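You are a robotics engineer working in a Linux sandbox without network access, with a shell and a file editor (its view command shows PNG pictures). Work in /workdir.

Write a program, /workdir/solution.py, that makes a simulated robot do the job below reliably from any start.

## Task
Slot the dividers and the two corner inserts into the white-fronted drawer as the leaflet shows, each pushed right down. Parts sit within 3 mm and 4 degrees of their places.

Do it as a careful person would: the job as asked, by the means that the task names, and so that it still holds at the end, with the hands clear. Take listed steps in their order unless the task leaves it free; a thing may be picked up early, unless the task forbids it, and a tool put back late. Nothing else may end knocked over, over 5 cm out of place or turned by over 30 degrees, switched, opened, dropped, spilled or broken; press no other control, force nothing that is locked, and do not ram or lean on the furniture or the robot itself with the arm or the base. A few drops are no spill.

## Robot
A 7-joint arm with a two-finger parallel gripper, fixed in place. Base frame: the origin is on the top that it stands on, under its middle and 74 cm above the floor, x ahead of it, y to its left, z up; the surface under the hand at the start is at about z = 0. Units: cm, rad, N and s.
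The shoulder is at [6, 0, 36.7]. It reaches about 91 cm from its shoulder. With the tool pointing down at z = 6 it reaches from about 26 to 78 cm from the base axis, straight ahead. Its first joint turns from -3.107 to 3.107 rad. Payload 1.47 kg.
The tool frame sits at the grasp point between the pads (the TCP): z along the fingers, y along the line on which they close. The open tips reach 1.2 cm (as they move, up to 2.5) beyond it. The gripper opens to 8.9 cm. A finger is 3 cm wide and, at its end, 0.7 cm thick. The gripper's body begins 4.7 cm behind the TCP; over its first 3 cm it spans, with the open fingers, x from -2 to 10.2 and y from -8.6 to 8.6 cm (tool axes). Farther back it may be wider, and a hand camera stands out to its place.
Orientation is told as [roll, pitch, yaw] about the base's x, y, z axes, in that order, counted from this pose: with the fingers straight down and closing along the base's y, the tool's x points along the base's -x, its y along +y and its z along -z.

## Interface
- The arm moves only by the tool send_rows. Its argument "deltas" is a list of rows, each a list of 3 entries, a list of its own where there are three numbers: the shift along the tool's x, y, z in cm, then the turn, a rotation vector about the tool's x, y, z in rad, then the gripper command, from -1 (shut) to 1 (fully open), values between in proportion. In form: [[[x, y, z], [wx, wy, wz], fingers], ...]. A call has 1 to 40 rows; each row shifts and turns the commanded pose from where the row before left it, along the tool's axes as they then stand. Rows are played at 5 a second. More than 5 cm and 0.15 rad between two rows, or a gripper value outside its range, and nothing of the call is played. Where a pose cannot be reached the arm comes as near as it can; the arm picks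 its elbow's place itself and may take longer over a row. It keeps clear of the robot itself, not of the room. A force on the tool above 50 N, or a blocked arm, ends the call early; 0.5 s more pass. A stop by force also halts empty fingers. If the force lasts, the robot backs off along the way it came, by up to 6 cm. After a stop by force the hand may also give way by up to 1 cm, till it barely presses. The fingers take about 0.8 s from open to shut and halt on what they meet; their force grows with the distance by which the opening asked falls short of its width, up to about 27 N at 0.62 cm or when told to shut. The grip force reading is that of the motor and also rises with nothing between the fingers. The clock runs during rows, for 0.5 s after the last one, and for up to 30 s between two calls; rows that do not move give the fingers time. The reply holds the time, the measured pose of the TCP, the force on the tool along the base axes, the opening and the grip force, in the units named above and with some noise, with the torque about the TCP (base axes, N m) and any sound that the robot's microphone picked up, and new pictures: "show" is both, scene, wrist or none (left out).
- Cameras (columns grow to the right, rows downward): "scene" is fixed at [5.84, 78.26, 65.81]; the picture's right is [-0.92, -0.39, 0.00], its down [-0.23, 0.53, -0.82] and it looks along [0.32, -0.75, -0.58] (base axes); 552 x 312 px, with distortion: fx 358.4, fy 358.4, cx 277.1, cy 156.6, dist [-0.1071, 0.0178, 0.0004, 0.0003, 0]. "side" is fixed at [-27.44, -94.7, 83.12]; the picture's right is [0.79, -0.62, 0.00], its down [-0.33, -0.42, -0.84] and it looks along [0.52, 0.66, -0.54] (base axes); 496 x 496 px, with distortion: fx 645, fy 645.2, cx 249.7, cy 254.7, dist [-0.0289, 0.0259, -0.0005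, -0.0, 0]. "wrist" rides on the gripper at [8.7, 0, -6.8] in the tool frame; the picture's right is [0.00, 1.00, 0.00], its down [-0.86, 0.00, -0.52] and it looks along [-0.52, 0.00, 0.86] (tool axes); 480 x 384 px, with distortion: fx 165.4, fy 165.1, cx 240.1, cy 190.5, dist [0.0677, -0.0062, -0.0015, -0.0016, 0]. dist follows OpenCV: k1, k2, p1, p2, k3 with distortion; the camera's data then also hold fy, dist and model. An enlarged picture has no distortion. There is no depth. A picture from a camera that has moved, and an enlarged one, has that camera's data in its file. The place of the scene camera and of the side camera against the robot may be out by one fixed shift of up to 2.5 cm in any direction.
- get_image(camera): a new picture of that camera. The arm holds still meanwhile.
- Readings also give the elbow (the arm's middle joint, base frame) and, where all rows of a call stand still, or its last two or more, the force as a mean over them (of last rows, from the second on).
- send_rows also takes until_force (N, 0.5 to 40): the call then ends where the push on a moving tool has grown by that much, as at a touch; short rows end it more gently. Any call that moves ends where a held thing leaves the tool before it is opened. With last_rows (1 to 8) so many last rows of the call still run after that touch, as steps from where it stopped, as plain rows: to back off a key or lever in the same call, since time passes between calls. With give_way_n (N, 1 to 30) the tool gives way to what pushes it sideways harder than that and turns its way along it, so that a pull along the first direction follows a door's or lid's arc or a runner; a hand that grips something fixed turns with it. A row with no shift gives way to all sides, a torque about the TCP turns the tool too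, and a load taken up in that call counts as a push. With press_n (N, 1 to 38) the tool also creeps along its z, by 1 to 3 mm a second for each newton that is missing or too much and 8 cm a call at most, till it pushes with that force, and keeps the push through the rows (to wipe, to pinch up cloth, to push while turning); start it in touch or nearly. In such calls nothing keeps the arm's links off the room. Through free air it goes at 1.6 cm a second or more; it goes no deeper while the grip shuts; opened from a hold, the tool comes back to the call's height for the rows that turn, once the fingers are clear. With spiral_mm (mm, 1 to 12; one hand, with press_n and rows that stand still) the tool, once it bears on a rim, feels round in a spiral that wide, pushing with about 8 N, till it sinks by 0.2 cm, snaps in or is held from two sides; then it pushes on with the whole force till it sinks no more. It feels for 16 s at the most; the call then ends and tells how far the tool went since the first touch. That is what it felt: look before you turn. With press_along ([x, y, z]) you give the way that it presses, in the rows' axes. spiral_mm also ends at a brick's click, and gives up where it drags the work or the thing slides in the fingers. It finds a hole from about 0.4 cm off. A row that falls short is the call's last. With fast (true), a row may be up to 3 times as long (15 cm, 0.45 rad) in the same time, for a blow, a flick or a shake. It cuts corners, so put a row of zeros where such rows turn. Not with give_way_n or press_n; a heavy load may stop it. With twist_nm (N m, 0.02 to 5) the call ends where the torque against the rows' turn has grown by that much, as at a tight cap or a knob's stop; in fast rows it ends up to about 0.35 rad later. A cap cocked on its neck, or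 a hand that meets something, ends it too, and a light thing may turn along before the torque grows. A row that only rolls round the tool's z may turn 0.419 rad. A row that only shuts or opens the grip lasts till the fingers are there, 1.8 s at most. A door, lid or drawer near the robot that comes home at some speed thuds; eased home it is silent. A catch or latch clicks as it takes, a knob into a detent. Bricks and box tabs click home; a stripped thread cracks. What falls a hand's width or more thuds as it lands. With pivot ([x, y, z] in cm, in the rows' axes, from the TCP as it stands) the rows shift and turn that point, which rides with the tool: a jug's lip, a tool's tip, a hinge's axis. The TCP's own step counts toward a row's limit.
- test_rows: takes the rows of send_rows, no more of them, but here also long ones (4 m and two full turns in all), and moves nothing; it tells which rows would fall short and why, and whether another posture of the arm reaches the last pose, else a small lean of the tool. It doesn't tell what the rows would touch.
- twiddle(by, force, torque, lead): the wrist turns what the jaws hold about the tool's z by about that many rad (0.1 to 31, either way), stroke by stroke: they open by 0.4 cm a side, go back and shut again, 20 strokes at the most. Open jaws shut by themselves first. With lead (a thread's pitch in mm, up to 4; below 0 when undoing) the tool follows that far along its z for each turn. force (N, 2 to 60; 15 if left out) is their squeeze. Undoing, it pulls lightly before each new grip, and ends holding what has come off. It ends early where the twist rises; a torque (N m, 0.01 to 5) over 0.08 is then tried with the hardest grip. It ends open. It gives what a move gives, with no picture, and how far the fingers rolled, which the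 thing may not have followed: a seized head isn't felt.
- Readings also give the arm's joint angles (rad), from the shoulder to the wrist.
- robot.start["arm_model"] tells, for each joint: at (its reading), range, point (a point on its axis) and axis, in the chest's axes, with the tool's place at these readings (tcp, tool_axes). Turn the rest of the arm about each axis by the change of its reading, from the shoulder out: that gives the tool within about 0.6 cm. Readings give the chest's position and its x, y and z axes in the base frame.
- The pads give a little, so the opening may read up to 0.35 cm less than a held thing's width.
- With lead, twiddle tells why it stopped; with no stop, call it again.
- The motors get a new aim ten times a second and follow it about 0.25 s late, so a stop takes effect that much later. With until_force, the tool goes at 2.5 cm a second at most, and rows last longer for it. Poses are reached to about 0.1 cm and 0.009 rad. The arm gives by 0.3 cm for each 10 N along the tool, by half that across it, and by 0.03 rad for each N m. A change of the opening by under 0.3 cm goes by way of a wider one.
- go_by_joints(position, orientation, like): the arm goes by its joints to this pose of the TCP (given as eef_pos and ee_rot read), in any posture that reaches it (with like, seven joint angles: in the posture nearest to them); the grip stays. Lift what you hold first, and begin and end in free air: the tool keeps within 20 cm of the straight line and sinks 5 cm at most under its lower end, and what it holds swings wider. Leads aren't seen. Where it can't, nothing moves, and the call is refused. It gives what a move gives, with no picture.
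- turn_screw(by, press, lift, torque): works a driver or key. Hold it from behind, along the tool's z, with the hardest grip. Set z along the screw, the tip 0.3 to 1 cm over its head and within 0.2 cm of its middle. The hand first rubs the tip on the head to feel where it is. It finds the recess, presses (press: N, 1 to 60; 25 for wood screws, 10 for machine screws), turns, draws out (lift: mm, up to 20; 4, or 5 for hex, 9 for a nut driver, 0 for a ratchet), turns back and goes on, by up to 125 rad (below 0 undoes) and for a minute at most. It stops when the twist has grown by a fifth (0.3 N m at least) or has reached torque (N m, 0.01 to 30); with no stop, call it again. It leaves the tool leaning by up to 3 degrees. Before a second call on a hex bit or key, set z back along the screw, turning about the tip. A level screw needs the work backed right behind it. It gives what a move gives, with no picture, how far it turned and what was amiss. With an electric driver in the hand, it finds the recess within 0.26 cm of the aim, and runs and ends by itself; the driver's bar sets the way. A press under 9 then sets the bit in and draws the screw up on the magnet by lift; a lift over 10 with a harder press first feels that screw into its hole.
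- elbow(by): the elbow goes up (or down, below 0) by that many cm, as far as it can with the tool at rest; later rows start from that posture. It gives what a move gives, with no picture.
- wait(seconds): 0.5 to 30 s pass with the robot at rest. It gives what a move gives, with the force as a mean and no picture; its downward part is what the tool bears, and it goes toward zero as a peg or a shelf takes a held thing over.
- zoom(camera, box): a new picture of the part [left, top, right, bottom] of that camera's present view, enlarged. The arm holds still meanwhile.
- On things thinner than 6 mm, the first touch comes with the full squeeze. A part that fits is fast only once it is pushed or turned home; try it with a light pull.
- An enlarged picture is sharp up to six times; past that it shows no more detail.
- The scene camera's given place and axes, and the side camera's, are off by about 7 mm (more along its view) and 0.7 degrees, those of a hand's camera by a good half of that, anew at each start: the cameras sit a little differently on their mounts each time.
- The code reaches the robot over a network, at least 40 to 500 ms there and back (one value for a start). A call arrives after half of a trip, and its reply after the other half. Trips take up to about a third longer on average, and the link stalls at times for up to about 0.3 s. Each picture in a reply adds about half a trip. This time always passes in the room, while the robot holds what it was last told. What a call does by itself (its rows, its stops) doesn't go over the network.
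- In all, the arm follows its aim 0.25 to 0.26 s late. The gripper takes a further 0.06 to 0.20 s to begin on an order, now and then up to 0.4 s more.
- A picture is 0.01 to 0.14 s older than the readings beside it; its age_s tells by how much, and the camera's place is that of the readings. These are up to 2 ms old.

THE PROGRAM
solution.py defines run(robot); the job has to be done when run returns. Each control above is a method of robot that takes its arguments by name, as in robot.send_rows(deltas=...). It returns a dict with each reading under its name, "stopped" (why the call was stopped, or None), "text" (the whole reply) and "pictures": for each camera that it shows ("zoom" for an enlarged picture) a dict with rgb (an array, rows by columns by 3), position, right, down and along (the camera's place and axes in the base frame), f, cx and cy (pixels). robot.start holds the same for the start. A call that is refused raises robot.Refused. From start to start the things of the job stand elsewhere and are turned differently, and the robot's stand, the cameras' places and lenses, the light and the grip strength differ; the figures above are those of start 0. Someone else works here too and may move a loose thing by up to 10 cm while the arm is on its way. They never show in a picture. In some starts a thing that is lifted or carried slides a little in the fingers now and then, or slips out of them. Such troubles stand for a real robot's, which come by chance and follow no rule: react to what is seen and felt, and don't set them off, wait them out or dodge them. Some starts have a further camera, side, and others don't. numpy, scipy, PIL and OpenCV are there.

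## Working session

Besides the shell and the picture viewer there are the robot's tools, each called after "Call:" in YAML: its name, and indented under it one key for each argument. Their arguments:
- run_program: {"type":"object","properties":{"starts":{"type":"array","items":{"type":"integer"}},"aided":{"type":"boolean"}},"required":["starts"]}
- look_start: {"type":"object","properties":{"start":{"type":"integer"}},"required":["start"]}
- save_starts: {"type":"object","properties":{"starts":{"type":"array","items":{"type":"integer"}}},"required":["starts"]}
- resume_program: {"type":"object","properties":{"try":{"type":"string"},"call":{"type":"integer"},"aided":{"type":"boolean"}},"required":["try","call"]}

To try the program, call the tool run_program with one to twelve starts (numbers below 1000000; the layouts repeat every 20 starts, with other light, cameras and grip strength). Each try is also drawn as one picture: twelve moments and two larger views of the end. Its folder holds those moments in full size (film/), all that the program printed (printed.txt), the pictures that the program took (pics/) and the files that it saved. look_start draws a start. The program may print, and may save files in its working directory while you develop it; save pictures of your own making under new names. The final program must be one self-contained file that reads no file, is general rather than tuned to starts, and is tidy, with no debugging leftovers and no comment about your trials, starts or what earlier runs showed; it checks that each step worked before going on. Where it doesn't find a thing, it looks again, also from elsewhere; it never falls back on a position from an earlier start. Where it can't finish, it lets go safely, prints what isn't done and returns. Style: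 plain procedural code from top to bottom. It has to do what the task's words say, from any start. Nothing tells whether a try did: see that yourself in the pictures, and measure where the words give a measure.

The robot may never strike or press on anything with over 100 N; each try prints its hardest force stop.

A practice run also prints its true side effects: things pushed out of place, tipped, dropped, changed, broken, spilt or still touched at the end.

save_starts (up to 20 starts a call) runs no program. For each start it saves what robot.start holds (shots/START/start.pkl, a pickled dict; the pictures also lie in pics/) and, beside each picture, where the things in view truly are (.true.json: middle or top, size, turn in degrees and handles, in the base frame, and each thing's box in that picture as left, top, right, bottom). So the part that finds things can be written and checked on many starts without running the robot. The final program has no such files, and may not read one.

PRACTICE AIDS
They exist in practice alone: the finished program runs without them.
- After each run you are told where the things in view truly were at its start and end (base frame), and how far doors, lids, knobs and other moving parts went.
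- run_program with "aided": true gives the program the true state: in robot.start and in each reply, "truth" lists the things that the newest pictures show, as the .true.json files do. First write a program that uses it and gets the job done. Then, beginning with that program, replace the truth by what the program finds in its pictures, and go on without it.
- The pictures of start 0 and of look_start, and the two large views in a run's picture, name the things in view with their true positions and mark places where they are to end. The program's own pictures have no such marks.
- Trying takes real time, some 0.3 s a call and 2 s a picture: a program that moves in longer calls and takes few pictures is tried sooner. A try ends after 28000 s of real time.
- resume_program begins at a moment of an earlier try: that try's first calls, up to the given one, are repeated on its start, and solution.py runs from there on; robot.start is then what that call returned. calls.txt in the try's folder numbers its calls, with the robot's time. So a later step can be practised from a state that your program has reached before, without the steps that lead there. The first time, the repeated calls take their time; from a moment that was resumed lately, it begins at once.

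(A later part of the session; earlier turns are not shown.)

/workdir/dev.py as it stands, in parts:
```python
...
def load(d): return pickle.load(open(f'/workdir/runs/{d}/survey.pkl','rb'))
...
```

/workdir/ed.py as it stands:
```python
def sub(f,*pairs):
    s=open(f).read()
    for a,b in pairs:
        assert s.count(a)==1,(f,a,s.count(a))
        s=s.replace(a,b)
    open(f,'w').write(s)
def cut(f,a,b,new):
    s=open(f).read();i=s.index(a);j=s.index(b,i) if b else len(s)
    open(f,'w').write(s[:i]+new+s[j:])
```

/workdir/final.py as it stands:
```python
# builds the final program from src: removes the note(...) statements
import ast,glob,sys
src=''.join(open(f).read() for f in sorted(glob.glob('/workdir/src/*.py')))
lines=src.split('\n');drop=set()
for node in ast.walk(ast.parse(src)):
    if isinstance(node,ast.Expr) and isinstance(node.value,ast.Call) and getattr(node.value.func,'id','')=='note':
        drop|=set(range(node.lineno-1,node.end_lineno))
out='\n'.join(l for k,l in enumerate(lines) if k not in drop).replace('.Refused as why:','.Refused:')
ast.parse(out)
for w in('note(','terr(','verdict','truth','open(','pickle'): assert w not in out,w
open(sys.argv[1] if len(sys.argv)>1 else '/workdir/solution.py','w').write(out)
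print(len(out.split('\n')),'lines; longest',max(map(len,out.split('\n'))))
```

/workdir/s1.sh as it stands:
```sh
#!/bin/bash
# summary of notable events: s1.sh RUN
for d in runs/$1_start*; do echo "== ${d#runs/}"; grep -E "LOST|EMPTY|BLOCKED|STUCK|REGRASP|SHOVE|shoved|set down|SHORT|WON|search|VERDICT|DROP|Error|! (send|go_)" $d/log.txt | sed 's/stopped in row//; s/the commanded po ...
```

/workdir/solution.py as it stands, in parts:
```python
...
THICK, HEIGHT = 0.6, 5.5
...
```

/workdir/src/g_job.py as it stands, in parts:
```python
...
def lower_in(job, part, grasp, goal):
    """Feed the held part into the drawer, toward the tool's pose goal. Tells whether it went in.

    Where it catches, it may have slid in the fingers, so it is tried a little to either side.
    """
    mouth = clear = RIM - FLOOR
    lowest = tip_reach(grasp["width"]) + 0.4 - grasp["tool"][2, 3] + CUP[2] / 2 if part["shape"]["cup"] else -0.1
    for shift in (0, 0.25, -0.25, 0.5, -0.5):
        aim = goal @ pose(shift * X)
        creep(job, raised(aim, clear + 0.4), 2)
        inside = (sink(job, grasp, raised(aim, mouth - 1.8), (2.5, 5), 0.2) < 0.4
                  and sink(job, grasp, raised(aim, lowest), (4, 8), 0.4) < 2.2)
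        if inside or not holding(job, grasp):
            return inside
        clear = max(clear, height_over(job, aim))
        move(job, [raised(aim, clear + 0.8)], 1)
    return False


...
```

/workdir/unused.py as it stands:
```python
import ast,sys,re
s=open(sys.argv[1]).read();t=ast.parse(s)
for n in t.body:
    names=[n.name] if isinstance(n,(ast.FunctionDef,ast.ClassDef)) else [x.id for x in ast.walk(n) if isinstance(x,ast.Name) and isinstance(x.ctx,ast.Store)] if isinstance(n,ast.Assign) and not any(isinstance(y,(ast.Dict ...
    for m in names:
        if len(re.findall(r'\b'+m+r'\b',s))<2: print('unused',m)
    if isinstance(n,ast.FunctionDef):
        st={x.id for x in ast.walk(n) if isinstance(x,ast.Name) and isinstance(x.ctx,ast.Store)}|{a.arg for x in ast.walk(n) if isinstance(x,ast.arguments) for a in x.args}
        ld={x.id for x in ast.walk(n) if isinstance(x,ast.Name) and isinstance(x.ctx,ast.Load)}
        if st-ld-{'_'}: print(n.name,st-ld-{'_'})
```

Call:
run_program:
  starts: [119,122,123,124,125,126,127,128,129,130,131,132]
  aided: true

```text
start 119: the program ran to its end; ended at 858 s after 486 calls; force stops 0; side effects: none; picture: runs/033_start119/film.png
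truly, at the start (base frame, cm): lengthwise divider middle [33.5, 4.8, 3.7], turned 0.0 degrees; lengthwise divider middle [33.5, 10.0, 3.7], turned 0.0 degrees; lengthwise divider middle [33.5, 15.2, 3.7], turned 0.0 degrees; long cross divider middle [33.5, -40.8, 3.7], turned 0.0 degrees; medium cross divider middle [26.7, -46.0, 3.7], turned 0.0 degrees; medium cross divider middle [26.7, -51.2, 3.7], turned 0.0 degrees; short cross divider middle [44.0, -46.0, 3.7], turned 0.0 degrees; short cross divider middle [44.0, -51.2, 3.7], turned 0.0 degrees; corner insert middle [37.9, 20.8, 4.0], turned -180.0 degrees; corner insert middle [38.5, -58.2, 4.0], turned 0.0 degrees; maple drawer box middle [33.5, -18.0, 5.0], turned -90.0 degrees; drawer job board middle [33.5, -18.0, 1.0], turned -90.0 degrees; drawer leaflet middle [62.6, -19.2, 13.3], turned -89.0 degrees
truly, at the end (base frame, cm): lengthwise divider middle [34.4, -25.5, 4.5], turned 0.0 degrees; lengthwise divider middle [34.4, -18.0, 4.5], turned -180.0 degrees; lengthwise divider middle [34.3, -10.5, 4.5], turned 0.0 degrees; long cross divider middle [40.4, -18.0, 4.5], turned 90.0 degrees; medium cross divider middle [34.3, -11.0, 4.5], turned -90.0 degrees; medium cross divider middle [28.4, -25.0, 4.5], turned 90.0 degrees; short cross divider middle [28.3, -7.1, 4.5], turned -90.0 degrees; short cross divider middle [34.4, -28.8, 4.5], turned 90.0 degrees; corner insert middle [43.5, -6.6, 4.8], turned 90.0 degrees; corner insert middle [43.5, -29.3, 4.8], turned 90.0 degrees; maple drawer box middle [33.5, -18.0, 5.0], turned -90.0 degrees; drawer job board middle [33.5, -18.0, 1.0], turned -90.0 degrees; drawer leaflet middle [62.6, -19.2, 13.3], turned -89.0 degrees

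start 122: the program ran to its end; ended at 640 s after 362 calls; force stops 0; side effects: none; picture: runs/033_start122/film.png
truly, at the start (base frame, cm): lengthwise divider middle [33.5, 24.8, 3.7], turned 0.0 degrees; lengthwise divider middle [33.5, 30.0, 3.7], turned 0.0 degrees; lengthwise divider middle [33.5, 35.2, 3.7], turned 0.0 degrees; long cross divider middle [33.5, -20.8, 3.7], turned 0.0 degrees; medium cross divider middle [26.7, -26.0, 3.7], turned 0.0 degrees; medium cross divider middle [26.7, -31.2, 3.7], turned 0.0 degrees; short cross divider middle [44.0, -26.0, 3.7], turned 0.0 degrees; short cross divider middle [44.0, -31.2, 3.7], turned 0.0 degrees; corner insert middle [38.5, 42.2, 4.0], turned 0.0 degrees; corner insert middle [41.2, -40.4, 4.0], turned -92.0 degrees; crew t-shirt middle [23.0, 61.7, 4.6]; washing tray middle [37.0, 63.5, 2.5], turned -90.0 degrees; crew t-shirt middle [50.9, 65.3, 4.6]
truly, at the end (base frame, cm): lengthwise divider middle [34.4, -5.5, 4.5], turned 0.0 degrees; lengthwise divider middle [34.3, 2.1, 4.5], turned 0.0 degrees; lengthwise divider middle [34.3, 9.6, 4.5], turned 0.0 degrees; long cross divider middle [40.3, 2.0, 4.5], turned 90.0 degrees; medium cross divider middle [34.3, 9.1, 4.5], turned -90.0 degrees; medium cross divider middle [28.3, -5.0, 4.5], turned 90.0 degrees; short cross divider middle [28.3, 12.9, 4.5], turned -90.0 degrees; short cross divider middle [34.3, -8.8, 4.5], turned 90.0 degrees; corner insert middle [43.6, 13.3, 4.8], turned -90.0 degrees; corner insert middle [43.5, -9.4, 4.8], turned -90.0 degrees; maple drawer box middle [33.5, 2.0, 5.0], turned -90.0 degrees; drawer job board middle [33.5, 2.0, 1.0], turned -90.0 degrees; drawer leaflet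 middle [61.8, 0.4, 13.3], turned -90.0 degrees

start 123: the program ran to its end; ended at 608 s after 322 calls; force stops 0; side effects: none; picture: runs/033_start123/film.png
truly, at the start (base frame, cm): lengthwise divider middle [33.5, 9.8, 3.7], turned 0.0 degrees; lengthwise divider middle [33.5, 15.0, 3.7], turned 0.0 degrees; lengthwise divider middle [33.5, 20.2, 3.7], turned 0.0 degrees; long cross divider middle [33.5, -35.8, 3.7], turned 0.0 degrees; medium cross divider middle [26.7, -41.0, 3.7], turned 0.0 degrees; medium cross divider middle [26.7, -46.2, 3.7], turned 0.0 degrees; short cross divider middle [44.0, -41.0, 3.7], turned 0.0 degrees; short cross divider middle [44.0, -46.2, 3.7], turned 0.0 degrees; corner insert middle [38.3, 25.6, 4.0], turned 160.0 degrees; corner insert middle [41.2, -53.1, 4.0], turned -178.0 degrees; drawer leaflet middle [61.8, -13.0, 13.3], turned -90.0 degrees; maple drawer box middle [33.5, -13.0, 5.0], turned -90.0 degrees; drawer job board middle [33.5, -13.0, 1.0], turned -90.0 degrees
truly, at the end (base frame, cm): lengthwise divider middle [34.3, -20.5, 4.5], turned 0.0 degrees; lengthwise divider middle [34.4, -13.0, 4.5], turned 0.0 degrees; lengthwise divider middle [34.3, -5.5, 4.5], turned 0.0 degrees; long cross divider middle [40.3, -13.0, 4.5], turned 90.0 degrees; medium cross divider middle [34.3, -6.0, 4.5], turned -90.0 degrees; medium cross divider middle [28.4, -20.0, 4.5], turned 90.0 degrees; short cross divider middle [28.3, -2.3, 4.5], turned -90.0 degrees; short cross divider middle [34.3, -23.8, 4.5], turned 90.0 degrees; corner insert middle [43.6, -1.6, 4.8], turned 90.0 degrees; corner insert middle [43.5, -24.4, 4.8], turned -90.0 degrees; maple drawer box middle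 [33.5, -13.0, 5.0], turned -90.0 degrees; drawer job board middle [33.5, -13.0, 1.0], turned -90.0 degrees; drawer leaflet middle [61.8, -13.0, 13.3], turned -90.0 degrees

start 124: the program ran to its end; ended at 732 s after 385 calls; force stops 0; side effects: none; picture: runs/033_start124/film.png
truly, at the start (base frame, cm): lengthwise divider middle [33.5, 19.8, 3.7], turned 0.0 degrees; lengthwise divider middle [33.5, 25.0, 3.7], turned 0.0 degrees; lengthwise divider middle [33.5, 30.2, 3.7], turned 0.0 degrees; long cross divider middle [33.5, -25.8, 3.7], turned 0.0 degrees; medium cross divider middle [26.7, -31.0, 3.7], turned 0.0 degrees; medium cross divider middle [26.7, -36.2, 3.7], turned 0.0 degrees; short cross divider middle [44.0, -31.0, 3.7], turned 0.0 degrees; short cross divider middle [44.0, -36.2, 3.7], turned 0.0 degrees; corner insert middle [38.5, 37.2, 4.0], turned 0.0 degrees; corner insert middle [38.5, -43.2, 4.0], turned 0.0 degrees; maple drawer box middle [33.5, -3.0, 5.0], turned -90.0 degrees; crew t-shirt middle [23.0, 56.7, 4.6]
truly, at the end (base frame, cm): lengthwise divider middle [34.4, -10.5, 4.5], turned 0.0 degrees; lengthwise divider middle [34.3, -3.0, 4.5], turned 0.0 degrees; lengthwise divider middle [34.3, 4.6, 4.5], turned 0.0 degrees; long cross divider middle [40.3, -3.0, 4.5], turned 90.0 degrees; medium cross divider middle [28.3, -10.1, 4.5], turned 90.0 degrees; medium cross divider middle [34.3, 4.0, 4.5], turned -90.0 degrees; short cross divider middle [28.3, 7.8, 4.5], turned -90.0 degrees; short cross divider middle [34.3, -13.8, 4.5], turned 90.0 degrees; corner insert middle [43.6, 8.4, 4.8], turned -90.0 degrees; corner insert middle [43.5, -14.4, 4.8], turned 90.0 degrees;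 maple drawer box middle [33.5, -3.0, 5.0], turned -90.0 degrees; drawer job board middle [33.5, -3.0, 1.0], turned -90.0 degrees; drawer leaflet middle [61.8, -3.0, 13.3], turned -90.0 degrees

start 125: the program ran to its end; ended at 907 s after 457 calls; force stops 0; side effects: none; picture: runs/033_start125/film.png
truly, at the start (base frame, cm): lengthwise divider middle [33.5, 4.8, 3.7], turned 0.0 degrees; lengthwise divider middle [33.5, 10.0, 3.7], turned 0.0 degrees; lengthwise divider middle [33.5, 15.2, 3.7], turned 0.0 degrees; long cross divider middle [33.5, -40.8, 3.7], turned 0.0 degrees; medium cross divider middle [26.7, -46.0, 3.7], turned 0.0 degrees; medium cross divider middle [26.7, -51.2, 3.7], turned 0.0 degrees; short cross divider middle [44.0, -46.0, 3.7], turned 0.0 degrees; short cross divider middle [44.0, -51.2, 3.7], turned 0.0 degrees; corner insert middle [40.6, 21.3, 4.0], turned 71.0 degrees; corner insert middle [39.6, -60.2, 4.0], turned -42.0 degrees; maple drawer box middle [33.5, -18.0, 5.0], turned -90.0 degrees; drawer job board middle [33.5, -18.0, 1.0], turned -90.0 degrees; drawer leaflet middle [62.2, -17.9, 13.3], turned -91.0 degrees
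truly, at the end (base frame, cm): lengthwise divider middle [34.4, -25.5, 4.5], turned 0.0 degrees; lengthwise divider middle [34.4, -18.0, 4.5], turned 0.0 degrees; lengthwise divider middle [34.3, -10.5, 4.5], turned 0.0 degrees; long cross divider middle [40.3, -18.0, 4.5], turned 90.0 degrees; medium cross divider middle [34.3, -10.9, 4.5], turned -90.0 degrees; medium cross divider middle [28.4, -25.0, 4.5], turned 90.0 degrees; short cross divider middle [28.3, -7.2, 4.5], turned -90.0 degrees; short cross divider middle [34.4, -28.8, 4.5], turned 90.0 degrees; corner insert middle [43.5, -6.7, 4.8], turned 88.0 degrees; corner insert middle [43.6, -29.4, 4.8], turned 90.0 degrees; maple drawer box middle [33.5, -18.0, 5.0], turned -90.0 degrees; drawer job board middle [33.5, -18.0, 1.0], turned -90.0 degrees; drawer leaflet middle [62.2, -17.9, 13.3], turned -91.0 degrees

start 126: the program ran to its end; ended at 575 s after 306 calls; force stops 0; side effects: none; picture: runs/033_start126/film.png
truly, at the start (base frame, cm): lengthwise divider middle [33.5, 14.8, 3.7], turned 0.0 degrees; lengthwise divider middle [33.5, 20.0, 3.7], turned 0.0 degrees; lengthwise divider middle [33.5, 25.2, 3.7], turned 0.0 degrees; long cross divider middle [33.5, -30.8, 3.7], turned 0.0 degrees; medium cross divider middle [26.7, -36.0, 3.7], turned 0.0 degrees; medium cross divider middle [26.7, -41.2, 3.7], turned 0.0 degrees; short cross divider middle [44.0, -36.0, 3.7], turned 0.0 degrees; short cross divider middle [44.0, -41.2, 3.7], turned 0.0 degrees; corner insert middle [46.5, 32.4, 4.0], turned -146.0 degrees; corner insert middle [41.4, -47.3, 4.0], turned 78.0 degrees; drawer leaflet middle [61.8, -8.0, 13.3], turned -90.0 degrees; maple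 drawer box middle [33.5, -8.0, 5.0], turned -90.0 degrees; drawer job board middle [33.5, -8.0, 1.0], turned -90.0 degrees
truly, at the end (base frame, cm): lengthwise divider middle [34.3, -15.5, 4.5], turned 0.0 degrees; lengthwise divider middle [34.3, -8.0, 4.5], turned 0.0 degrees; lengthwise divider middle [34.3, -0.4, 4.5], turned 0.0 degrees; long cross divider middle [40.3, -8.0, 4.5], turned 90.0 degrees; medium cross divider middle [34.3, -1.0, 4.5], turned -90.0 degrees; medium cross divider middle [28.3, -15.0, 4.5], turned 90.0 degrees; short cross divider middle [28.3, 2.8, 4.5], turned -90.0 degrees; short cross divider middle [34.3, -18.8, 4.5], turned 90.0 degrees; corner insert middle [43.5, 3.4, 4.8], turned 90.0 degrees; corner insert middle [43.6, -19.4, 4.8], turned 90.0 degrees; maple drawer box middle [33.5, -8.0, 5.0], turned -90.0 degrees; drawer job board middle [33.5, -8.0, 1.0], turned -90.0 degrees; drawer leaflet middle [61.8, -8.0, 13.3], turned -90.0 degrees

start 127: the program ran to its end; ended at 575 s after 316 calls; force stops 0; side effects: none; picture: runs/033_start127/film.png
truly, at the start (base frame, cm): lengthwise divider middle [33.5, 14.8, 3.7], turned 0.0 degrees; lengthwise divider middle [33.5, 20.0, 3.7], turned 0.0 degrees; lengthwise divider middle [33.5, 25.2, 3.7], turned 0.0 degrees; long cross divider middle [33.5, -30.8, 3.7], turned 0.0 degrees; medium cross divider middle [26.7, -36.0, 3.7], turned 0.0 degrees; medium cross divider middle [26.7, -41.2, 3.7], turned 0.0 degrees; short cross divider middle [44.0, -36.0, 3.7], turned 0.0 degrees; short cross divider middle [44.0, -41.2, 3.7], turned 0.0 degrees; corner insert middle [45.3, 31.2, 4.0], turned 115.0 degrees; corner insert middle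 [38.5, -48.2, 4.0], turned 0.0 degrees; drawer leaflet middle [61.8, -8.0, 13.3], turned -90.0 degrees; maple drawer box middle [33.5, -8.0, 5.0], turned -90.0 degrees; drawer job board middle [33.5, -8.0, 1.0], turned -90.0 degrees
truly, at the end (base frame, cm): lengthwise divider middle [34.3, -15.5, 4.5], turned 0.0 degrees; lengthwise divider middle [34.4, -8.0, 4.5], turned 0.0 degrees; lengthwise divider middle [34.3, -0.4, 4.5], turned 0.0 degrees; long cross divider middle [40.3, -8.0, 4.5], turned 90.0 degrees; medium cross divider middle [34.3, -1.0, 4.5], turned -90.0 degrees; medium cross divider middle [28.4, -15.0, 4.5], turned 90.0 degrees; short cross divider middle [28.3, 2.8, 4.5], turned -90.0 degrees; short cross divider middle [34.4, -18.8, 4.5], turned 90.0 degrees; corner insert middle [43.3, 3.4, 4.8], turned 90.0 degrees; corner insert middle [43.5, -19.3, 4.8], turned 90.0 degrees; maple drawer box middle [33.5, -8.0, 5.0], turned -90.0 degrees; drawer job board middle [33.5, -8.0, 1.0], turned -90.0 degrees; drawer leaflet middle [61.8, -8.0, 13.3], turned -90.0 degrees

start 128: the program ran to its end; ended at 670 s after 356 calls; force stops 0; side effects: none; picture: runs/033_start128/film.png
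truly, at the start (base frame, cm): lengthwise divider middle [33.5, 24.8, 3.7], turned 0.0 degrees; lengthwise divider middle [33.5, 30.0, 3.7], turned 0.0 degrees; lengthwise divider middle [33.5, 35.2, 3.7], turned 0.0 degrees; long cross divider middle [33.5, -20.8, 3.7], turned 0.0 degrees; medium cross divider middle [26.7, -26.0, 3.7], turned 0.0 degrees; medium cross divider middle [26.7, -31.2, 3.7], turned 0.0 degrees; short cross divider middle [44.0, -26.0, 3.7], turned 0.0 degrees; short cross divider middle [44.0, -31.2, 3.7], turned 0.0 degrees; corner insert middle [42.8, 42.9, 4.0], turned -70.0 degrees; corner insert middle [38.5, -38.2, 4.0], turned 0.0 degrees; maple drawer box middle [33.4, 2.0, 5.0], turned -90.0 degrees; crew t-shirt middle [23.0, 61.7, 4.6]; drawer job board middle [33.5, 2.0, 1.0], turned -90.0 degrees
truly, at the end (base frame, cm): lengthwise divider middle [34.3, -5.5, 4.5], turned 0.0 degrees; lengthwise divider middle [34.3, 2.0, 4.5], turned 0.0 degrees; lengthwise divider middle [34.3, 9.5, 4.5], turned 0.0 degrees; long cross divider middle [40.3, 2.0, 4.5], turned 90.0 degrees; medium cross divider middle [34.3, 9.0, 4.5], turned -90.0 degrees; medium cross divider middle [28.3, -5.0, 4.5], turned 90.0 degrees; short cross divider middle [28.3, 12.7, 4.5], turned -90.0 degrees; short cross divider middle [34.3, -8.8, 4.5], turned 90.0 degrees; corner insert middle [43.4, 13.4, 4.8], turned -90.0 degrees; corner insert middle [43.6, -9.4, 4.8], turned 90.0 degrees; maple drawer box middle [33.4, 2.0, 5.0], turned -90.0 degrees; drawer job board middle [33.5, 2.0, 1.0], turned -90.0 degrees; drawer leaflet middle [62.1, 2.5, 13.3], turned -89.0 degrees

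start 129: the program ran to its end; ended at 800 s after 379 calls; force stops 0; side effects: none; picture: runs/033_start129/film.png
truly, at the start (base frame, cm): lengthwise divider middle [33.5, 24.8, 3.7], turned 0.0 degrees; lengthwise divider middle [33.5, 30.0, 3.7], turned 0.0 degrees; lengthwise divider middle [33.5, 35.2, 3.7], turned 0.0 degrees; long cross divider middle [33.5, -20.8, 3.7], turned 0.0 degrees; medium cross divider middle [26.7, -26.0, 3.7], turned 0.0 degrees; medium cross divider middle [26.7, -31.2, 3.7], turned 0.0 degrees; short cross divider middle [44.0, -26.0, 3.7], turned 0.0 degrees; short cross divider middle [44.0, -31.2, 3.7], turned 0.0 degrees; corner insert middle [45.4, 41.5, 4.0], turned 154.0 degrees; corner insert middle [35.6, -36.9, 4.0], turned -151.0 degrees; drawer leaflet middle [62.1, 2.5, 13.3], turned -90.0 degrees; maple drawer box middle [33.4, 2.0, 5.0], turned -90.0 degrees; drawer job board middle [33.5, 2.0, 1.0], turned -90.0 degrees
truly, at the end (base frame, cm): lengthwise divider middle [34.3, -5.5, 4.5], turned 0.0 degrees; lengthwise divider middle [34.3, 2.0, 4.5], turned 0.0 degrees; lengthwise divider middle [34.4, 9.5, 4.5], turned 0.0 degrees; long cross divider middle [40.3, 2.0, 4.5], turned 90.0 degrees; medium cross divider middle [34.4, 9.0, 4.5], turned -90.0 degrees; medium cross divider middle [28.4, -5.1, 4.5], turned 90.0 degrees; short cross divider middle [28.3, 12.8, 4.5], turned -89.0 degrees; short cross divider middle [34.4, -8.8, 4.5], turned 90.0 degrees; corner insert middle [43.4, 13.3, 4.8], turned 90.0 degrees; corner insert middle [43.5, -9.4, 4.8], turned -90.0 degrees; maple drawer box middle [33.5, 2.0, 5.0], turned -90.0 degrees; drawer job board middle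 [33.5, 2.0, 1.0], turned -90.0 degrees; drawer leaflet middle [62.1, 2.5, 13.3], turned -90.0 degrees

start 130: the program ran to its end; ended at 623 s after 313 calls; force stops 0; side effects: none; picture: runs/033_start130/film.png
truly, at the start (base frame, cm): lengthwise divider middle [33.5, 4.8, 3.7], turned 0.0 degrees; lengthwise divider middle [33.5, 10.0, 3.7], turned 0.0 degrees; lengthwise divider middle [33.5, 15.2, 3.7], turned 0.0 degrees; long cross divider middle [33.5, -40.8, 3.7], turned 0.0 degrees; medium cross divider middle [26.7, -46.0, 3.7], turned 0.0 degrees; medium cross divider middle [26.7, -51.2, 3.7], turned 0.0 degrees; short cross divider middle [44.0, -46.0, 3.7], turned 0.0 degrees; short cross divider middle [44.0, -51.2, 3.7], turned 0.0 degrees; corner insert middle [35.2, 21.9, 4.0], turned 26.0 degrees; corner insert middle [36.2, -59.2, 4.0], turned -171.0 degrees; drawer leaflet middle [61.8, -18.0, 13.3], turned -90.0 degrees; maple drawer box middle [33.5, -18.0, 5.0], turned -90.0 degrees; drawer job board middle [33.5, -18.0, 1.0], turned -90.0 degrees
truly, at the end (base frame, cm): lengthwise divider middle [34.3, -25.5, 4.5], turned 0.0 degrees; lengthwise divider middle [34.4, -18.0, 4.5], turned 0.0 degrees; lengthwise divider middle [34.3, -10.4, 4.5], turned 0.0 degrees; long cross divider middle [40.3, -18.0, 4.5], turned 90.0 degrees; medium cross divider middle [34.4, -11.0, 4.5], turned -90.0 degrees; medium cross divider middle [28.4, -25.1, 4.5], turned 90.0 degrees; short cross divider middle [28.3, -7.1, 4.5], turned -90.0 degrees; short cross divider middle [34.4, -28.8, 4.5], turned 90.0 degrees; corner insert middle [43.5, -6.6, 4.8], turned -90.0 degrees; corner insert middle [43.5,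 -29.4, 4.8], turned -90.0 degrees; maple drawer box middle [33.5, -18.0, 5.0], turned -90.0 degrees; drawer job board middle [33.5, -18.0, 1.0], turned -90.0 degrees; drawer leaflet middle [61.8, -18.0, 13.3], turned -90.0 degrees

start 131: the program ran to its end; ended at 568 s after 312 calls; force stops 0; side effects: none; picture: runs/033_start131/film.png
truly, at the start (base frame, cm): lengthwise divider middle [33.5, 14.8, 3.7], turned 0.0 degrees; lengthwise divider middle [33.5, 20.0, 3.7], turned 0.0 degrees; lengthwise divider middle [33.5, 25.2, 3.7], turned 0.0 degrees; long cross divider middle [33.5, -30.8, 3.7], turned 0.0 degrees; medium cross divider middle [26.7, -36.0, 3.7], turned 0.0 degrees; medium cross divider middle [26.7, -41.2, 3.7], turned 0.0 degrees; short cross divider middle [44.0, -36.0, 3.7], turned 0.0 degrees; short cross divider middle [44.0, -41.2, 3.7], turned 0.0 degrees; corner insert middle [36.2, 31.7, 4.0], turned 73.0 degrees; corner insert middle [40.6, -47.4, 4.0], turned 13.0 degrees; maple drawer box middle [33.5, -8.0, 5.0], turned -90.0 degrees; drawer job board middle [33.5, -8.0, 1.0], turned -90.0 degrees; drawer leaflet middle [62.5, -8.8, 13.3], turned -91.0 degrees
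truly, at the end (base frame, cm): lengthwise divider middle [34.4, -15.5, 4.5], turned 0.0 degrees; lengthwise divider middle [34.4, -8.0, 4.5], turned 0.0 degrees; lengthwise divider middle [34.3, -0.5, 4.5], turned 0.0 degrees; long cross divider middle [40.3, -8.0, 4.5], turned 90.0 degrees; medium cross divider middle [34.3, -1.0, 4.5], turned -90.0 degrees; medium cross divider middle [28.4, -15.1, 4.5], turned 90.0 degrees; short cross divider middle [28.3, 2.8, 4.5], turned -90.0 degrees; short cross divider middle [34.4, -18.8, 4.5], turned 90.0 degrees; corner insert middle [43.6, 3.4, 4.8], turned 90.0 degrees; corner insert middle [43.5, -19.4, 4.8], turned 90.0 degrees; maple drawer box middle [33.5, -8.0, 5.0], turned -90.0 degrees; drawer job board middle [33.5, -8.0, 1.0], turned -90.0 degrees; drawer leaflet middle [62.5, -8.8, 13.3], turned -91.0 degrees

start 132: the program ran to its end; ended at 704 s after 342 calls; force stops 0; side effects: none; picture: runs/033_start132/film.png
truly, at the start (base frame, cm): lengthwise divider middle [33.5, 19.8, 3.7], turned 0.0 degrees; lengthwise divider middle [33.5, 25.0, 3.7], turned 0.0 degrees; lengthwise divider middle [33.5, 30.2, 3.7], turned 0.0 degrees; long cross divider middle [33.5, -25.8, 3.7], turned 0.0 degrees; medium cross divider middle [26.7, -31.0, 3.7], turned 0.0 degrees; medium cross divider middle [26.7, -36.2, 3.7], turned 0.0 degrees; short cross divider middle [44.0, -31.0, 3.7], turned 0.0 degrees; short cross divider middle [44.0, -36.2, 3.7], turned 0.0 degrees; corner insert middle [36.2, 38.6, 4.0], turned -167.0 degrees; corner insert middle [36.9, -41.5, 4.0], turned 161.0 degrees; maple drawer box middle [33.4, -3.0, 5.0], turned -90.0 degrees
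truly, at the end (base frame, cm): lengthwise divider middle [34.3, -10.5, 4.5], turned 0.0 degrees; lengthwise divider middle [34.3, -3.0, 4.5], turned 0.0 degrees; lengthwise divider middle [34.3, 4.5, 4.5], turned 0.0 degrees; long cross divider middle [40.3, -3.0, 4.5], turned 90.0 degrees; medium cross divider middle [34.4, 4.1, 4.5], turned -90.0 degrees; medium cross divider middle [28.4, -10.0, 4.5], turned 90.0 degrees; short cross divider middle [28.3, 7.8, 4.5], turned -90.0 degrees; short cross divider middle [34.4, -13.8, 4.5], turned 90.0 degrees; corner insert middle [43.4, 8.4, 4.8], turned -89.0 degrees; corner insert middle [43.3, -14.4, 4.8], turned -90.0 degrees; maple drawer box middle [33.5, -3.0, 5.0], turned -90.0 degrees; drawer job board middle [33.5, -3.0, 1.0], turned -90.0 degrees; drawer leaflet middle [62.4, -4.3, 13.3], turned -89.0 degrees
```

```bash
cd /workdir && cp old/final032.py solution.py; ./s1.sh 033 110 2 | grep -v "the held thing"; grep -h -B12 -A3 "search 0" runs/033_start119/log.txt | head -36 | cut -c1-150
```

```text
== 033_start119
  WON'T GO
  set down -0.26 0.61
  search 0 0.95 0.69 at [33.4  4.7  3.7] ypr [180   0   0] err [-0.05 -0.09 -0.03] true yaw 180 tilt 0 266.5
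  search 0 0.54 0.77 at [ 28.4 -26.1   7.7] ypr [90 22  1] err [-0.04 -0.09 -0.01] true yaw 90 tilt 23 531.9
     ! send_rows 708.1 [39.88, -67.0, 20.56] F [-0.5, 0.6, 0.9] op 8.87  ['row 6 (row 6: the arm is stretched;
     ! send_rows 720.7 [41.8, -60.25, 20.46] F [0.7, 0.7, -0.9] op 8.87  ['row 21 (row 21: the arm is stretche
  search 0 1.23 0.53 at [ 38.5 -58.3   4. ] ypr [-180    0    0] err [-0.03 -0.06  0.02] true yaw 0 tilt 0 720
VERDICT ok 857.5
== 033_start122
  BLOCKED [-0.09  0.02 -2.  ]
  search 0 1.2 0.6 at [ 45.4 -36.6   4.1] ypr [-94   0   0] err [0.01 0.01 0.06] true yaw -94 tilt 0 486.9
  search 1 1.21 0.53 at [ 45.4 -36.6   4.1] ypr [-94   0   0] err [0.02 0.   0.06] true yaw -94 tilt 0 519.0
VERDICT ok 640.2
== 033_start123
VERDICT ok 608.0
== 033_start124
  search 0 0.59 0.0 at [ 26.8 -30.5   4.8] ypr [ 2 -2 -9] err [0.1  0.49 1.06] true yaw 0 tilt 0 373.2
  search 1 0.77 0.62 at [ 26.7 -31.    3.7] ypr [0 0 0] err [-0.01 -0.03  0.  ] true yaw 0 tilt 0 417.2
VERDICT ok 731.5
== 033_start125
  WON'T GO
  set down 0.88 0.61
  search 0 0.36 0.76 at [ 17.8 -51.1   3.8] ypr [0 0 0] err [0.01 0.03 0.14] true yaw 0 tilt 0 473.2
  search 1 0.49 0.84 at [ 17.8 -51.1   3.8] ypr [0 0 0] err [0.02 0.04 0.13] true yaw 0 tilt 0 505.7
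  WON'T GO
  set down 4.31 0.0
     ! send_rows 719.6 [45.23, -53.71, 20.39] F [-0.5, 0.8, -0.5] op 8.88  ['row 26 (row 26: the arm is stretc
  search 0 0.76 0.7 at [ 43.6 -51.1   3.8] ypr [0 0 0] err [0.06 0.   0.12] true yaw 0 tilt 0 719.6
VERDICT ok 906.4
== 033_start126
VERDICT ok 575.0
== 033_start127
VERDICT ok 574.8
== 033_start128
VERDICT ok 669.4
== 033_start129
  WON'T GO
  set down 1.92 0.62
  search 0 0.78 0.5 at [ 46.  -26.    3.7] ypr [-180    0   -1] err [-0.03 -0.03  0.03] true yaw -180 tilt 0 6
VERDICT ok 798.8
== 033_start130
VERDICT ok 622.1
== 033_start131
VERDICT ok 568.2
== 033_start132
  REGRASP
  set down 0.03 6.73
  search 0 1.27 0.61 at [32.4 35.9  4. ] ypr [90  0 -1] err [ 0.06 -0.06  0.02] true yaw -90 tilt 0 624.6
VERDICT ok 703.5
  in hand at [ 34.1 -18.1  13.5] ypr [180   0   0] err [-0.01 -0.05 -0.07] true yaw 0 tilt 0
  sink 5 1.28 [0.0, -0.02, 0.02]
  sink 2.5 0.08 [-0.04, -0.24, -0.02]
  sink 8 2.92 [0.01, -0.07, 0.0]
  sink 5 0.02 [-0.03, 0.16, 0.02]
  sink 8 2.89 [0.02, -0.01, -0.04]
  sink 2.5 -0.05 [-0.02, 0.0, 0.04]
  sink 8 2.93 [0.02, 0.17, -0.02]
  sink 5 0.62 [0.02, -0.11, 0.0]
  WON'T GO
  set down -0.26 0.61
lengthwise 228.7
  search 0 0.95 0.69 at [33.4  4.7  3.7] ypr [180   0   0] err [-0.05 -0.09 -0.03] true yaw 180 tilt 0 266.5
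  hover 0.14 280.8 slant 0.0 grasp [0.   0.   2.05] 0.6 1.7999999999999998 to [ 34.29 -18.04   4.47]
  confirm 5 0.42 0.73 at [33.5  4.7  3.7] ypr [180   0   0] err [-0.03 -0.08 -0.03] true yaw 180 tilt 0
  drawer [-0.    0.01] -0.01 0.9
--
  sink 4 0.09 [0.07, -0.05, -0.11]
  pressed -0.01 452.3
medium 452.3
  confirm 1 0.39 0.73 at [ 26.7 -51.2   3.7] ypr [0 0 0] err [-0.01 -0.05 -0.03] true yaw 0 tilt 0
  hover 0.14 467.1 slant 0.0 grasp [1.9  0.   2.05] 0.6 1.7999999999999998 to [ 28.29 -25.06   4.47]
  confirm 2 -0.16 0.79 at [ 26.7 -51.3   3.7] ypr [0 0 0] err [ 0.   -0.05 -0.03] true yaw 0 tilt 0
  drawer [ 0.04 -0.01] -0.13 0.82
  in hand at [ 28.4 -24.8  13.8] ypr [90  0  0] err [0.02 4.81 1.71] true yaw 90 tilt 16
  sink 2.5 0.02 [-0.16, 0.01, -0.01]
  sink 8 1.76 [0.05, 0.01, -0.01]
  pressed 2.9 501.8
medium 501.8
  search 0 0.54 0.77 at [ 28.4 -26.1   7.7] ypr [90 22  1] err [-0.04 -0.09 -0.01] true yaw 90 tilt 23 531.9
  hover 0.16 549.3 slant 22.0 grasp [-2.8   0.    2.05] 0.6 1.7999999999999998 to [ 28.32 -25.06   4.47]
  drawer [0.   0.02] -0.02 0.8
  in hand at [ 28.3 -25.1  16.5] ypr [90  0  0] err [ 0.01 -0.08 -0.08] true yaw 90 tilt 0
--
  drawer [ 0.09 -0.05] -0.08 0.76
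  in hand at [ 34.3 -28.9  13.4] ypr [90  0  0] err [ 0.01 -0.03  0.04] true yaw 90 tilt 0
```

```bash
cd /workdir && python3 - <<'E'
import glob,re,numpy as np
n=0
for f in sorted(glob.glob('runs/02[2369]_*/log.txt')+glob.glob('runs/03*/log.txt')):
    L=open(f).read().split('\n');kind=''
    for k,l in enumerate(L):
        if re.match(r'(lengthwise|long|medium|short|teal|white) ',l): kind=l.split()[0]
        if l.startswith('  in hand') and 'err' in l and kind not in('teal','white'):
            n+=1
            e=np.array(re.search(r'err \[(.*?)\]',l).group(1).split(),float);t=float(l.split()[-1])
            if np.abs(e).max()>0.35 or t>2:
                out=[]
                for m in L[k+1:k+25]:
                    if re.match(r'\w',m): break
                    w=m.split()
                    if w[0]=='sink': out.append(w[2])
                    elif w[0] in('pressed','set',"WON'T",'LOST'): out.append(' '.join(w[:4 if w[0]=='set' else 2]))
                print(f[5:-8],kind,e,t,' '.join(out))
print(n)
E
```

```text
022_start38 medium [ 0.03 -0.01  0.14] 3.0 pressed -0.04
023_start34 medium [-0.05 -0.03  0.21] 3.0 pressed -0.07
023_start45 medium [0.03 0.15 1.33] 0.0 pressed -0.07
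026_start61 short [-0.07 -0.15  2.22] 1.0 0.04 2.37 0.29 2.37 0.16 2.34 0.57 0.87 WON'T GO set down 2.24 0.58
026_start63 short [0.01 4.5  1.27] 96.0 4.95 2.49 2.55 2.71 2.85 WON'T GO set down 1.47 0.6
030_start86 medium [-0.03 -0.12  1.33] 0.0 0.06 1.35 -0.01 3.96 0.03 1.14 pressed -0.04
030_start89 long [0.05 0.04 0.21] 3.0 -0.05 0.14 pressed -0.03
030_start90 long [-0.03 -0.05  1.11] 0.0 0.1 1.1 pressed -0.03
030_start93 short [ 0.03 -0.2   1.43] 0.0 3.12 2.68 2.6 2.52 2.44 WON'T GO set down 1.88 0.59
030_start94 lengthwise [ 0.08 -0.01  1.25] 0.0 0.04 1.25 0.05 1.26 0.69 0.56 1.12 WON'T GO set down 1.15 0.58
030_start94 lengthwise [ 0.04 -0.01  2.42] 1.0 0.12 2.5 0.88 0.25 2.5 1.42 1.86 WON'T GO set down 2.39 0.61
030_start95 long [-0.    0.03  0.2 ] 4.0 -0.01 2.27 -0.08 0.07 pressed -0.02
031_start103 long [0.   0.15 1.34] 0.0 0.04 1.42 pressed -0.02
031_start104 long [-0.    0.    0.19] 3.0 -0.03 0.11 pressed -0.01
031_start98 short [-0.04  0.1   0.2 ] 7.0 0.49 1.47 -0.07 1.92 pressed -0.02
033_start119 lengthwise [-0.06 -0.03  1.44] 0.0 -0.05 1.5 pressed -0.02
033_start119 lengthwise [0.15 0.02 1.27] 0.0 -0.01 1.32 pressed -0.02
033_start119 medium [0.02 4.81 1.71] 16.0 0.02 1.76 pressed 2.9
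033_start123 long [ 0.05 -0.21  1.23] 0.0 -0.08 1.21 pressed -0.03
033_start123 short [-0.04  0.15  1.44] 2.0 0.03 1.38 pressed -0.05
033_start125 medium [-0.    6.11  2.46] 8.0 0.12 3.73 0.03 2.77 0.14 3.78 0.05 2.72 -0.01 3.74 WON'T GO set down 0.88 0.61
033_start125 short [0.03 0.47 2.48] 0.0 4.16 3.9 4.13 -0.1 2.49 4.16 WON'T GO set down 4.31 0.0
033_start127 long [-0.01  0.15  0.18] 4.0 0.18 0.35 pressed -0.03
033_start127 medium [-0.01 -0.04  0.12] 4.0 -0.08 2.16 pressed -0.03
033_start129 short [-0.04  1.46  1.84] 1.0 3.53 3.42 3.31 3.09 3.05 WON'T GO set down 1.92 0.62
588
```

```bash
cd /workdir && python3 - <<'E'
import pickle,numpy as np,cv2
L=pickle.load(open('runs/033_start119/log.pkl','rb'))
k=next(k for k,r in enumerate(L) if r['call']=='note' and "WON'T" in r['text'])
j=max(i for i in range(k) if L[i]['call']=='note' and 'hover' in L[i]['text'])
for r in L[j:k+8]:
    if r['call']=='note': print('   ',r['text'][:120])
    elif 'eef_pos' in r: print(r['call'][:5],r['time'],r['eef_pos'],r['ee_rot'],'F',r['force'],r['wrist_torque'],r['opening'],'S' if r['stopped'] else '')
E
```

```text
      hover 0.17 142.5 slant 0.0 grasp [0.   0.   2.05] 0.6 1.7999999999999998 to [ 34.3  -18.04   4.47]
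get_i 142.5 [33.49, 9.98, 16.0] [-0.002, -0.002, 3.139] F [-0.3, -0.9, -1.3] [0.0, 0.01, -0.02] 1.84 
      confirm 2 0.4 0.84 at [33.5 10.   3.7] ypr [180   0   0] err [-0.05 -0.02 -0.03] true yaw 0 tilt 0
send_ 146.0 [33.49, 10.0, 10.37] [-0.002, -0.002, 3.139] F [-0.4, -0.7, 1.2] [0.01, -0.03, -0.02] 1.84 
send_ 148.8 [33.53, 10.14, 5.77] [-0.002, -0.002, 3.139] F [0.3, -0.1, 0.0] [0.01, 0.02, 0.02] 1.84 
send_ 150.6 [33.53, 10.11, 5.75] [0.0, -0.002, 3.141] F [0.0, -1.3, 0.6] [-0.04, 0.01, 0.07] 0.61 
send_ 152.1 [33.38, 9.95, 7.32] [-0.002, -0.002, 3.139] F [0.3, 1.1, -0.1] [-0.01, -0.03, 0.0] 0.61 
send_ 156.5 [34.17, -18.15, 15.63] [-0.002, -0.002, 3.139] F [0.6, -0.7, -0.5] [0.0, -0.02, -0.01] 0.61 
get_i 156.5 [34.17, -18.15, 15.63] [-0.002, -0.002, 3.139] F [0.6, -0.7, -0.5] [0.0, -0.02, -0.01] 0.61 
      drawer [-0.01  0.01] 0.04 0.93
      in hand at [ 34.1 -18.1  13.5] ypr [180   0   0] err [-0.01 -0.05 -0.07] true yaw 0 tilt 0
send_ 159.2 [34.43, -18.06, 13.25] [-0.002, -0.002, 3.139] F [-0.7, 0.3, -0.4] [-0.01, -0.02, -0.03] 0.61 
send_ 160.9 [34.49, -18.0, 12.51] [-0.002, -0.002, 3.139] F [-0.2, 0.6, -0.2] [0.01, -0.01, -0.02] 0.61 S
send_ 162.3 [34.42, -17.97, 12.25] [0.0, 0.005, 3.138] F [-0.3, 0.0, -0.7] [0.0, -0.02, 0.02] 0.61 S
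      sink 5 1.28 [0.0, -0.02, 0.02]
send_ 163.6 [34.5, -17.93, 13.62] [0.0, 0.0, 3.14] F [0.1, -0.3, -0.3] [-0.04, -0.02, 0.01] 0.61 
send_ 164.8 [34.75, -17.93, 13.22] [0.0, 0.0, 3.14] F [-0.9, -0.9, -0.3] [-0.01, -0.01, 0.0] 0.61 
send_ 165.8 [34.64, -18.02, 13.17] [0.0, 0.0, 3.14] F [0.2, 0.3, 0.0] [0.03, 0.0, 0.02] 0.61 
send_ 168.9 [34.66, -17.97, 11.05] [0.002, 0.007, 3.138] F [1.5, -1.0, 1.1] [-0.04, -0.24, -0.02] 0.61 
      sink 2.5 0.08 [-0.04, -0.24, -0.02]
send_ 170.7 [34.64, -18.07, 9.4] [0.0, 0.002, 3.14] F [-0.1, -0.1, 0.8] [-0.03, 0.03, 0.0] 0.61 S
send_ 171.8 [34.63, -18.05, 9.39] [0.0, 0.002, 3.14] F [-1.0, -0.1, 1.0] [0.01, -0.07, 0.0] 0.61 S
      sink 8 2.92 [0.01, -0.07, 0.0]
send_ 173.7 [34.55, -17.94, 13.53] [0.0, 0.002, 3.14] F [-1.3, -0.4, -1.2] [-0.02, 0.01, 0.02] 0.61 
send_ 175.1 [34.12, -17.96, 13.09] [0.0, 0.002, 3.14] F [-0.2, 0.2, -0.7] [-0.03, 0.01, 0.03] 0.61 
send_ 178.0 [34.25, -17.97, 11.35] [0.0, 0.002, 3.14] F [1.8, -0.3, 0.4] [-0.01, 0.06, 0.01] 0.61 S
send_ 179.2 [34.32, -17.94, 10.99] [0.0, -0.001, 3.142] F [2.8, 0.3, 1.0] [-0.03, 0.16, 0.02] 0.61 
      sink 5 0.02 [-0.03, 0.16, 0.02]
send_ 181.0 [34.39, -18.03, 9.32] [0.0, 0.01, 3.14] F [0.1, -0.6, 0.4] [0.01, 0.0, 0.06] 0.61 S
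send_ 182.0 [34.39, -18.04, 9.36] [0.0, 0.007, 3.14] F [3.9, 0.2, 0.4] [0.02, -0.01, -0.04] 0.61 S
      sink 8 2.89 [0.02, -0.01, -0.04]
send_ 183.9 [34.26, -18.03, 13.56] [0.0, 0.002, 3.14] F [0.0, -0.1, -0.3] [-0.02, -0.01, 0.01] 0.61 
send_ 185.3 [34.94, -18.06, 13.23] [0.0, 0.002, 3.14] F [-0.2, 0.7, 0.6] [-0.02, 0.01, -0.04] 0.61 
send_ 188.5 [35.03, -18.05, 10.92] [0.0, 0.002, 3.14] F [-0.2, 0.1, -0.4] [-0.02, 0.0, 0.04] 0.61 
      sink 2.5 -0.05 [-0.02, 0.0, 0.04]
send_ 190.2 [35.07, -17.93, 9.41] [0.0, 0.004, 3.14] F [-0.1, 0.7, -1.2] [-0.05, 0.01, -0.01] 0.61 S
send_ 191.2 [35.04, -17.97, 9.4] [0.0, 0.004, 3.14] F [-0.7, 1.1, 0.6] [0.02, 0.17, -0.02] 0.61 S
      sink 8 2.93 [0.02, 0.17, -0.02]
send_ 193.2 [35.12, -18.09, 13.74] [0.0, 0.005, 3.14] F [0.3, 0.6, -0.8] [0.01, 0.0, 0.02] 0.61 
send_ 194.8 [33.99, -17.98, 13.42] [0.0, 0.005, 3.14] F [0.8, -0.2, -0.8] [0.04, -0.01, -0.02] 0.61 
send_ 195.7 [33.85, -17.97, 13.27] [0.0, 0.005, 3.141] F [-0.1, -0.6, -1.7] [0.02, -0.02, -0.01] 0.61 
send_ 197.8 [33.97, -17.95, 12.29] [0.0, 0.009, -3.142] F [1.9, -0.2, -0.9] [-0.01, -0.08, 0.04] 0.61 S
send_ 199.7 [34.06, -18.04, 11.59] [0.0, 0.009, 3.14] F [3.3, 0.7, -0.8] [0.02, -0.11, 0.0] 0.61 S
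      sink 5 0.62 [0.02, -0.11, 0.0]
send_ 201.0 [33.97, -18.08, 13.57] [-0.001, 0.004, 3.138] F [-0.5, 1.0, -0.6] [0.03, 0.03, -0.09] 0.61 
      WON'T GO
send_ 202.2 [33.96, -17.99, 15.48] [0.0, 0.005, 3.14] F [0.2, -0.1, -0.3] [0.01, -0.01, -0.03] 0.61 
send_ 211.1 [33.83, 4.68, 19.5] [0.003, 0.0, -0.005] F [0.6, 0.1, -0.3] [-0.01, 0.0, 0.01] 0.61 
send_ 212.0 [33.83, 4.64, 19.5] [0.003, 0.0, -0.005] F [0.1, -0.1, -0.6] [-0.06, 0.01, 0.02] 0.61 
send_ 220.6 [33.61, 4.83, 8.02] [0.002, 0.002, -0.005] F [-0.2, 0.1, -0.6] [0.03, 0.0, -0.03] 0.61 
send_ 221.5 [33.55, 4.91, 7.86] [0.004, -0.004, -0.006] F [-0.9, 0.7, 0.3] [-0.02, -0.14, 0.03] 0.61 
send_ 222.5 [33.53, 4.81, 7.78] [0.005, -0.006, -0.002] F [-1.3, 0.9, 1.2] [0.07, -0.18, 0.08] 0.61 
send_ 223.5 [33.51, 4.76, 7.68] [0.006, -0.002, -0.002] F [0.0, 1.0, 1.3] [0.04, -0.29, 0.05] 0.61 
```

```bash
cd /workdir && python3 - <<'E'
from ed import *
sub('src/g_job.py',
("(4, 8), 0.4) < 2.2)","(4, 8), 0.4) < HEIGHT / 2 - 0.15)"),
('''    Where it catches, it may have slid in the fingers, so it is tried a little to either side.
''','''    It may have slid in the fingers. So it is tried a little to either side where it catches, and
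    it counts as in once it is lower than a divider that has missed its notches could be.
'''))
E
python3 final.py && python3 unused.py solution.py && python3 -c "import solution" && mkdir -p old/src034 && cp src/*.py old/src034/ && cp solution.py old/final034.py; sed -n '/^def lower_in/,/^def pressing_pose/p' solution.py
```

```text
1732 lines; longest 120
def lower_in(job, part, grasp, goal):
    """Feed the held part into the drawer, toward the tool's pose goal. Tells whether it went in.

    It may have slid in the fingers. So it is tried a little to either side where it catches, and
    it counts as in once it is lower than a divider that has missed its notches could be.
    """
    mouth = clear = RIM - FLOOR
    lowest = tip_reach(grasp["width"]) + 0.4 - grasp["tool"][2, 3] + CUP[2] / 2 if part["shape"]["cup"] else -0.1
    for shift in (0, 0.25, -0.25, 0.5, -0.5):
        aim = goal @ pose(shift * X)
        creep(job, raised(aim, clear + 0.4), 2)
        inside = (sink(job, grasp, raised(aim, mouth - 1.8), (2.5, 5), 0.2) < 0.4
                  and sink(job, grasp, raised(aim, lowest), (4, 8), 0.4) < HEIGHT / 2 - 0.15)
        if inside or not holding(job, grasp):
            return inside
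        clear = max(clear, height_over(job, aim))
        move(job, [raised(aim, clear + 0.8)], 1)
    return False


def pressing_pose(part, yaw):
```

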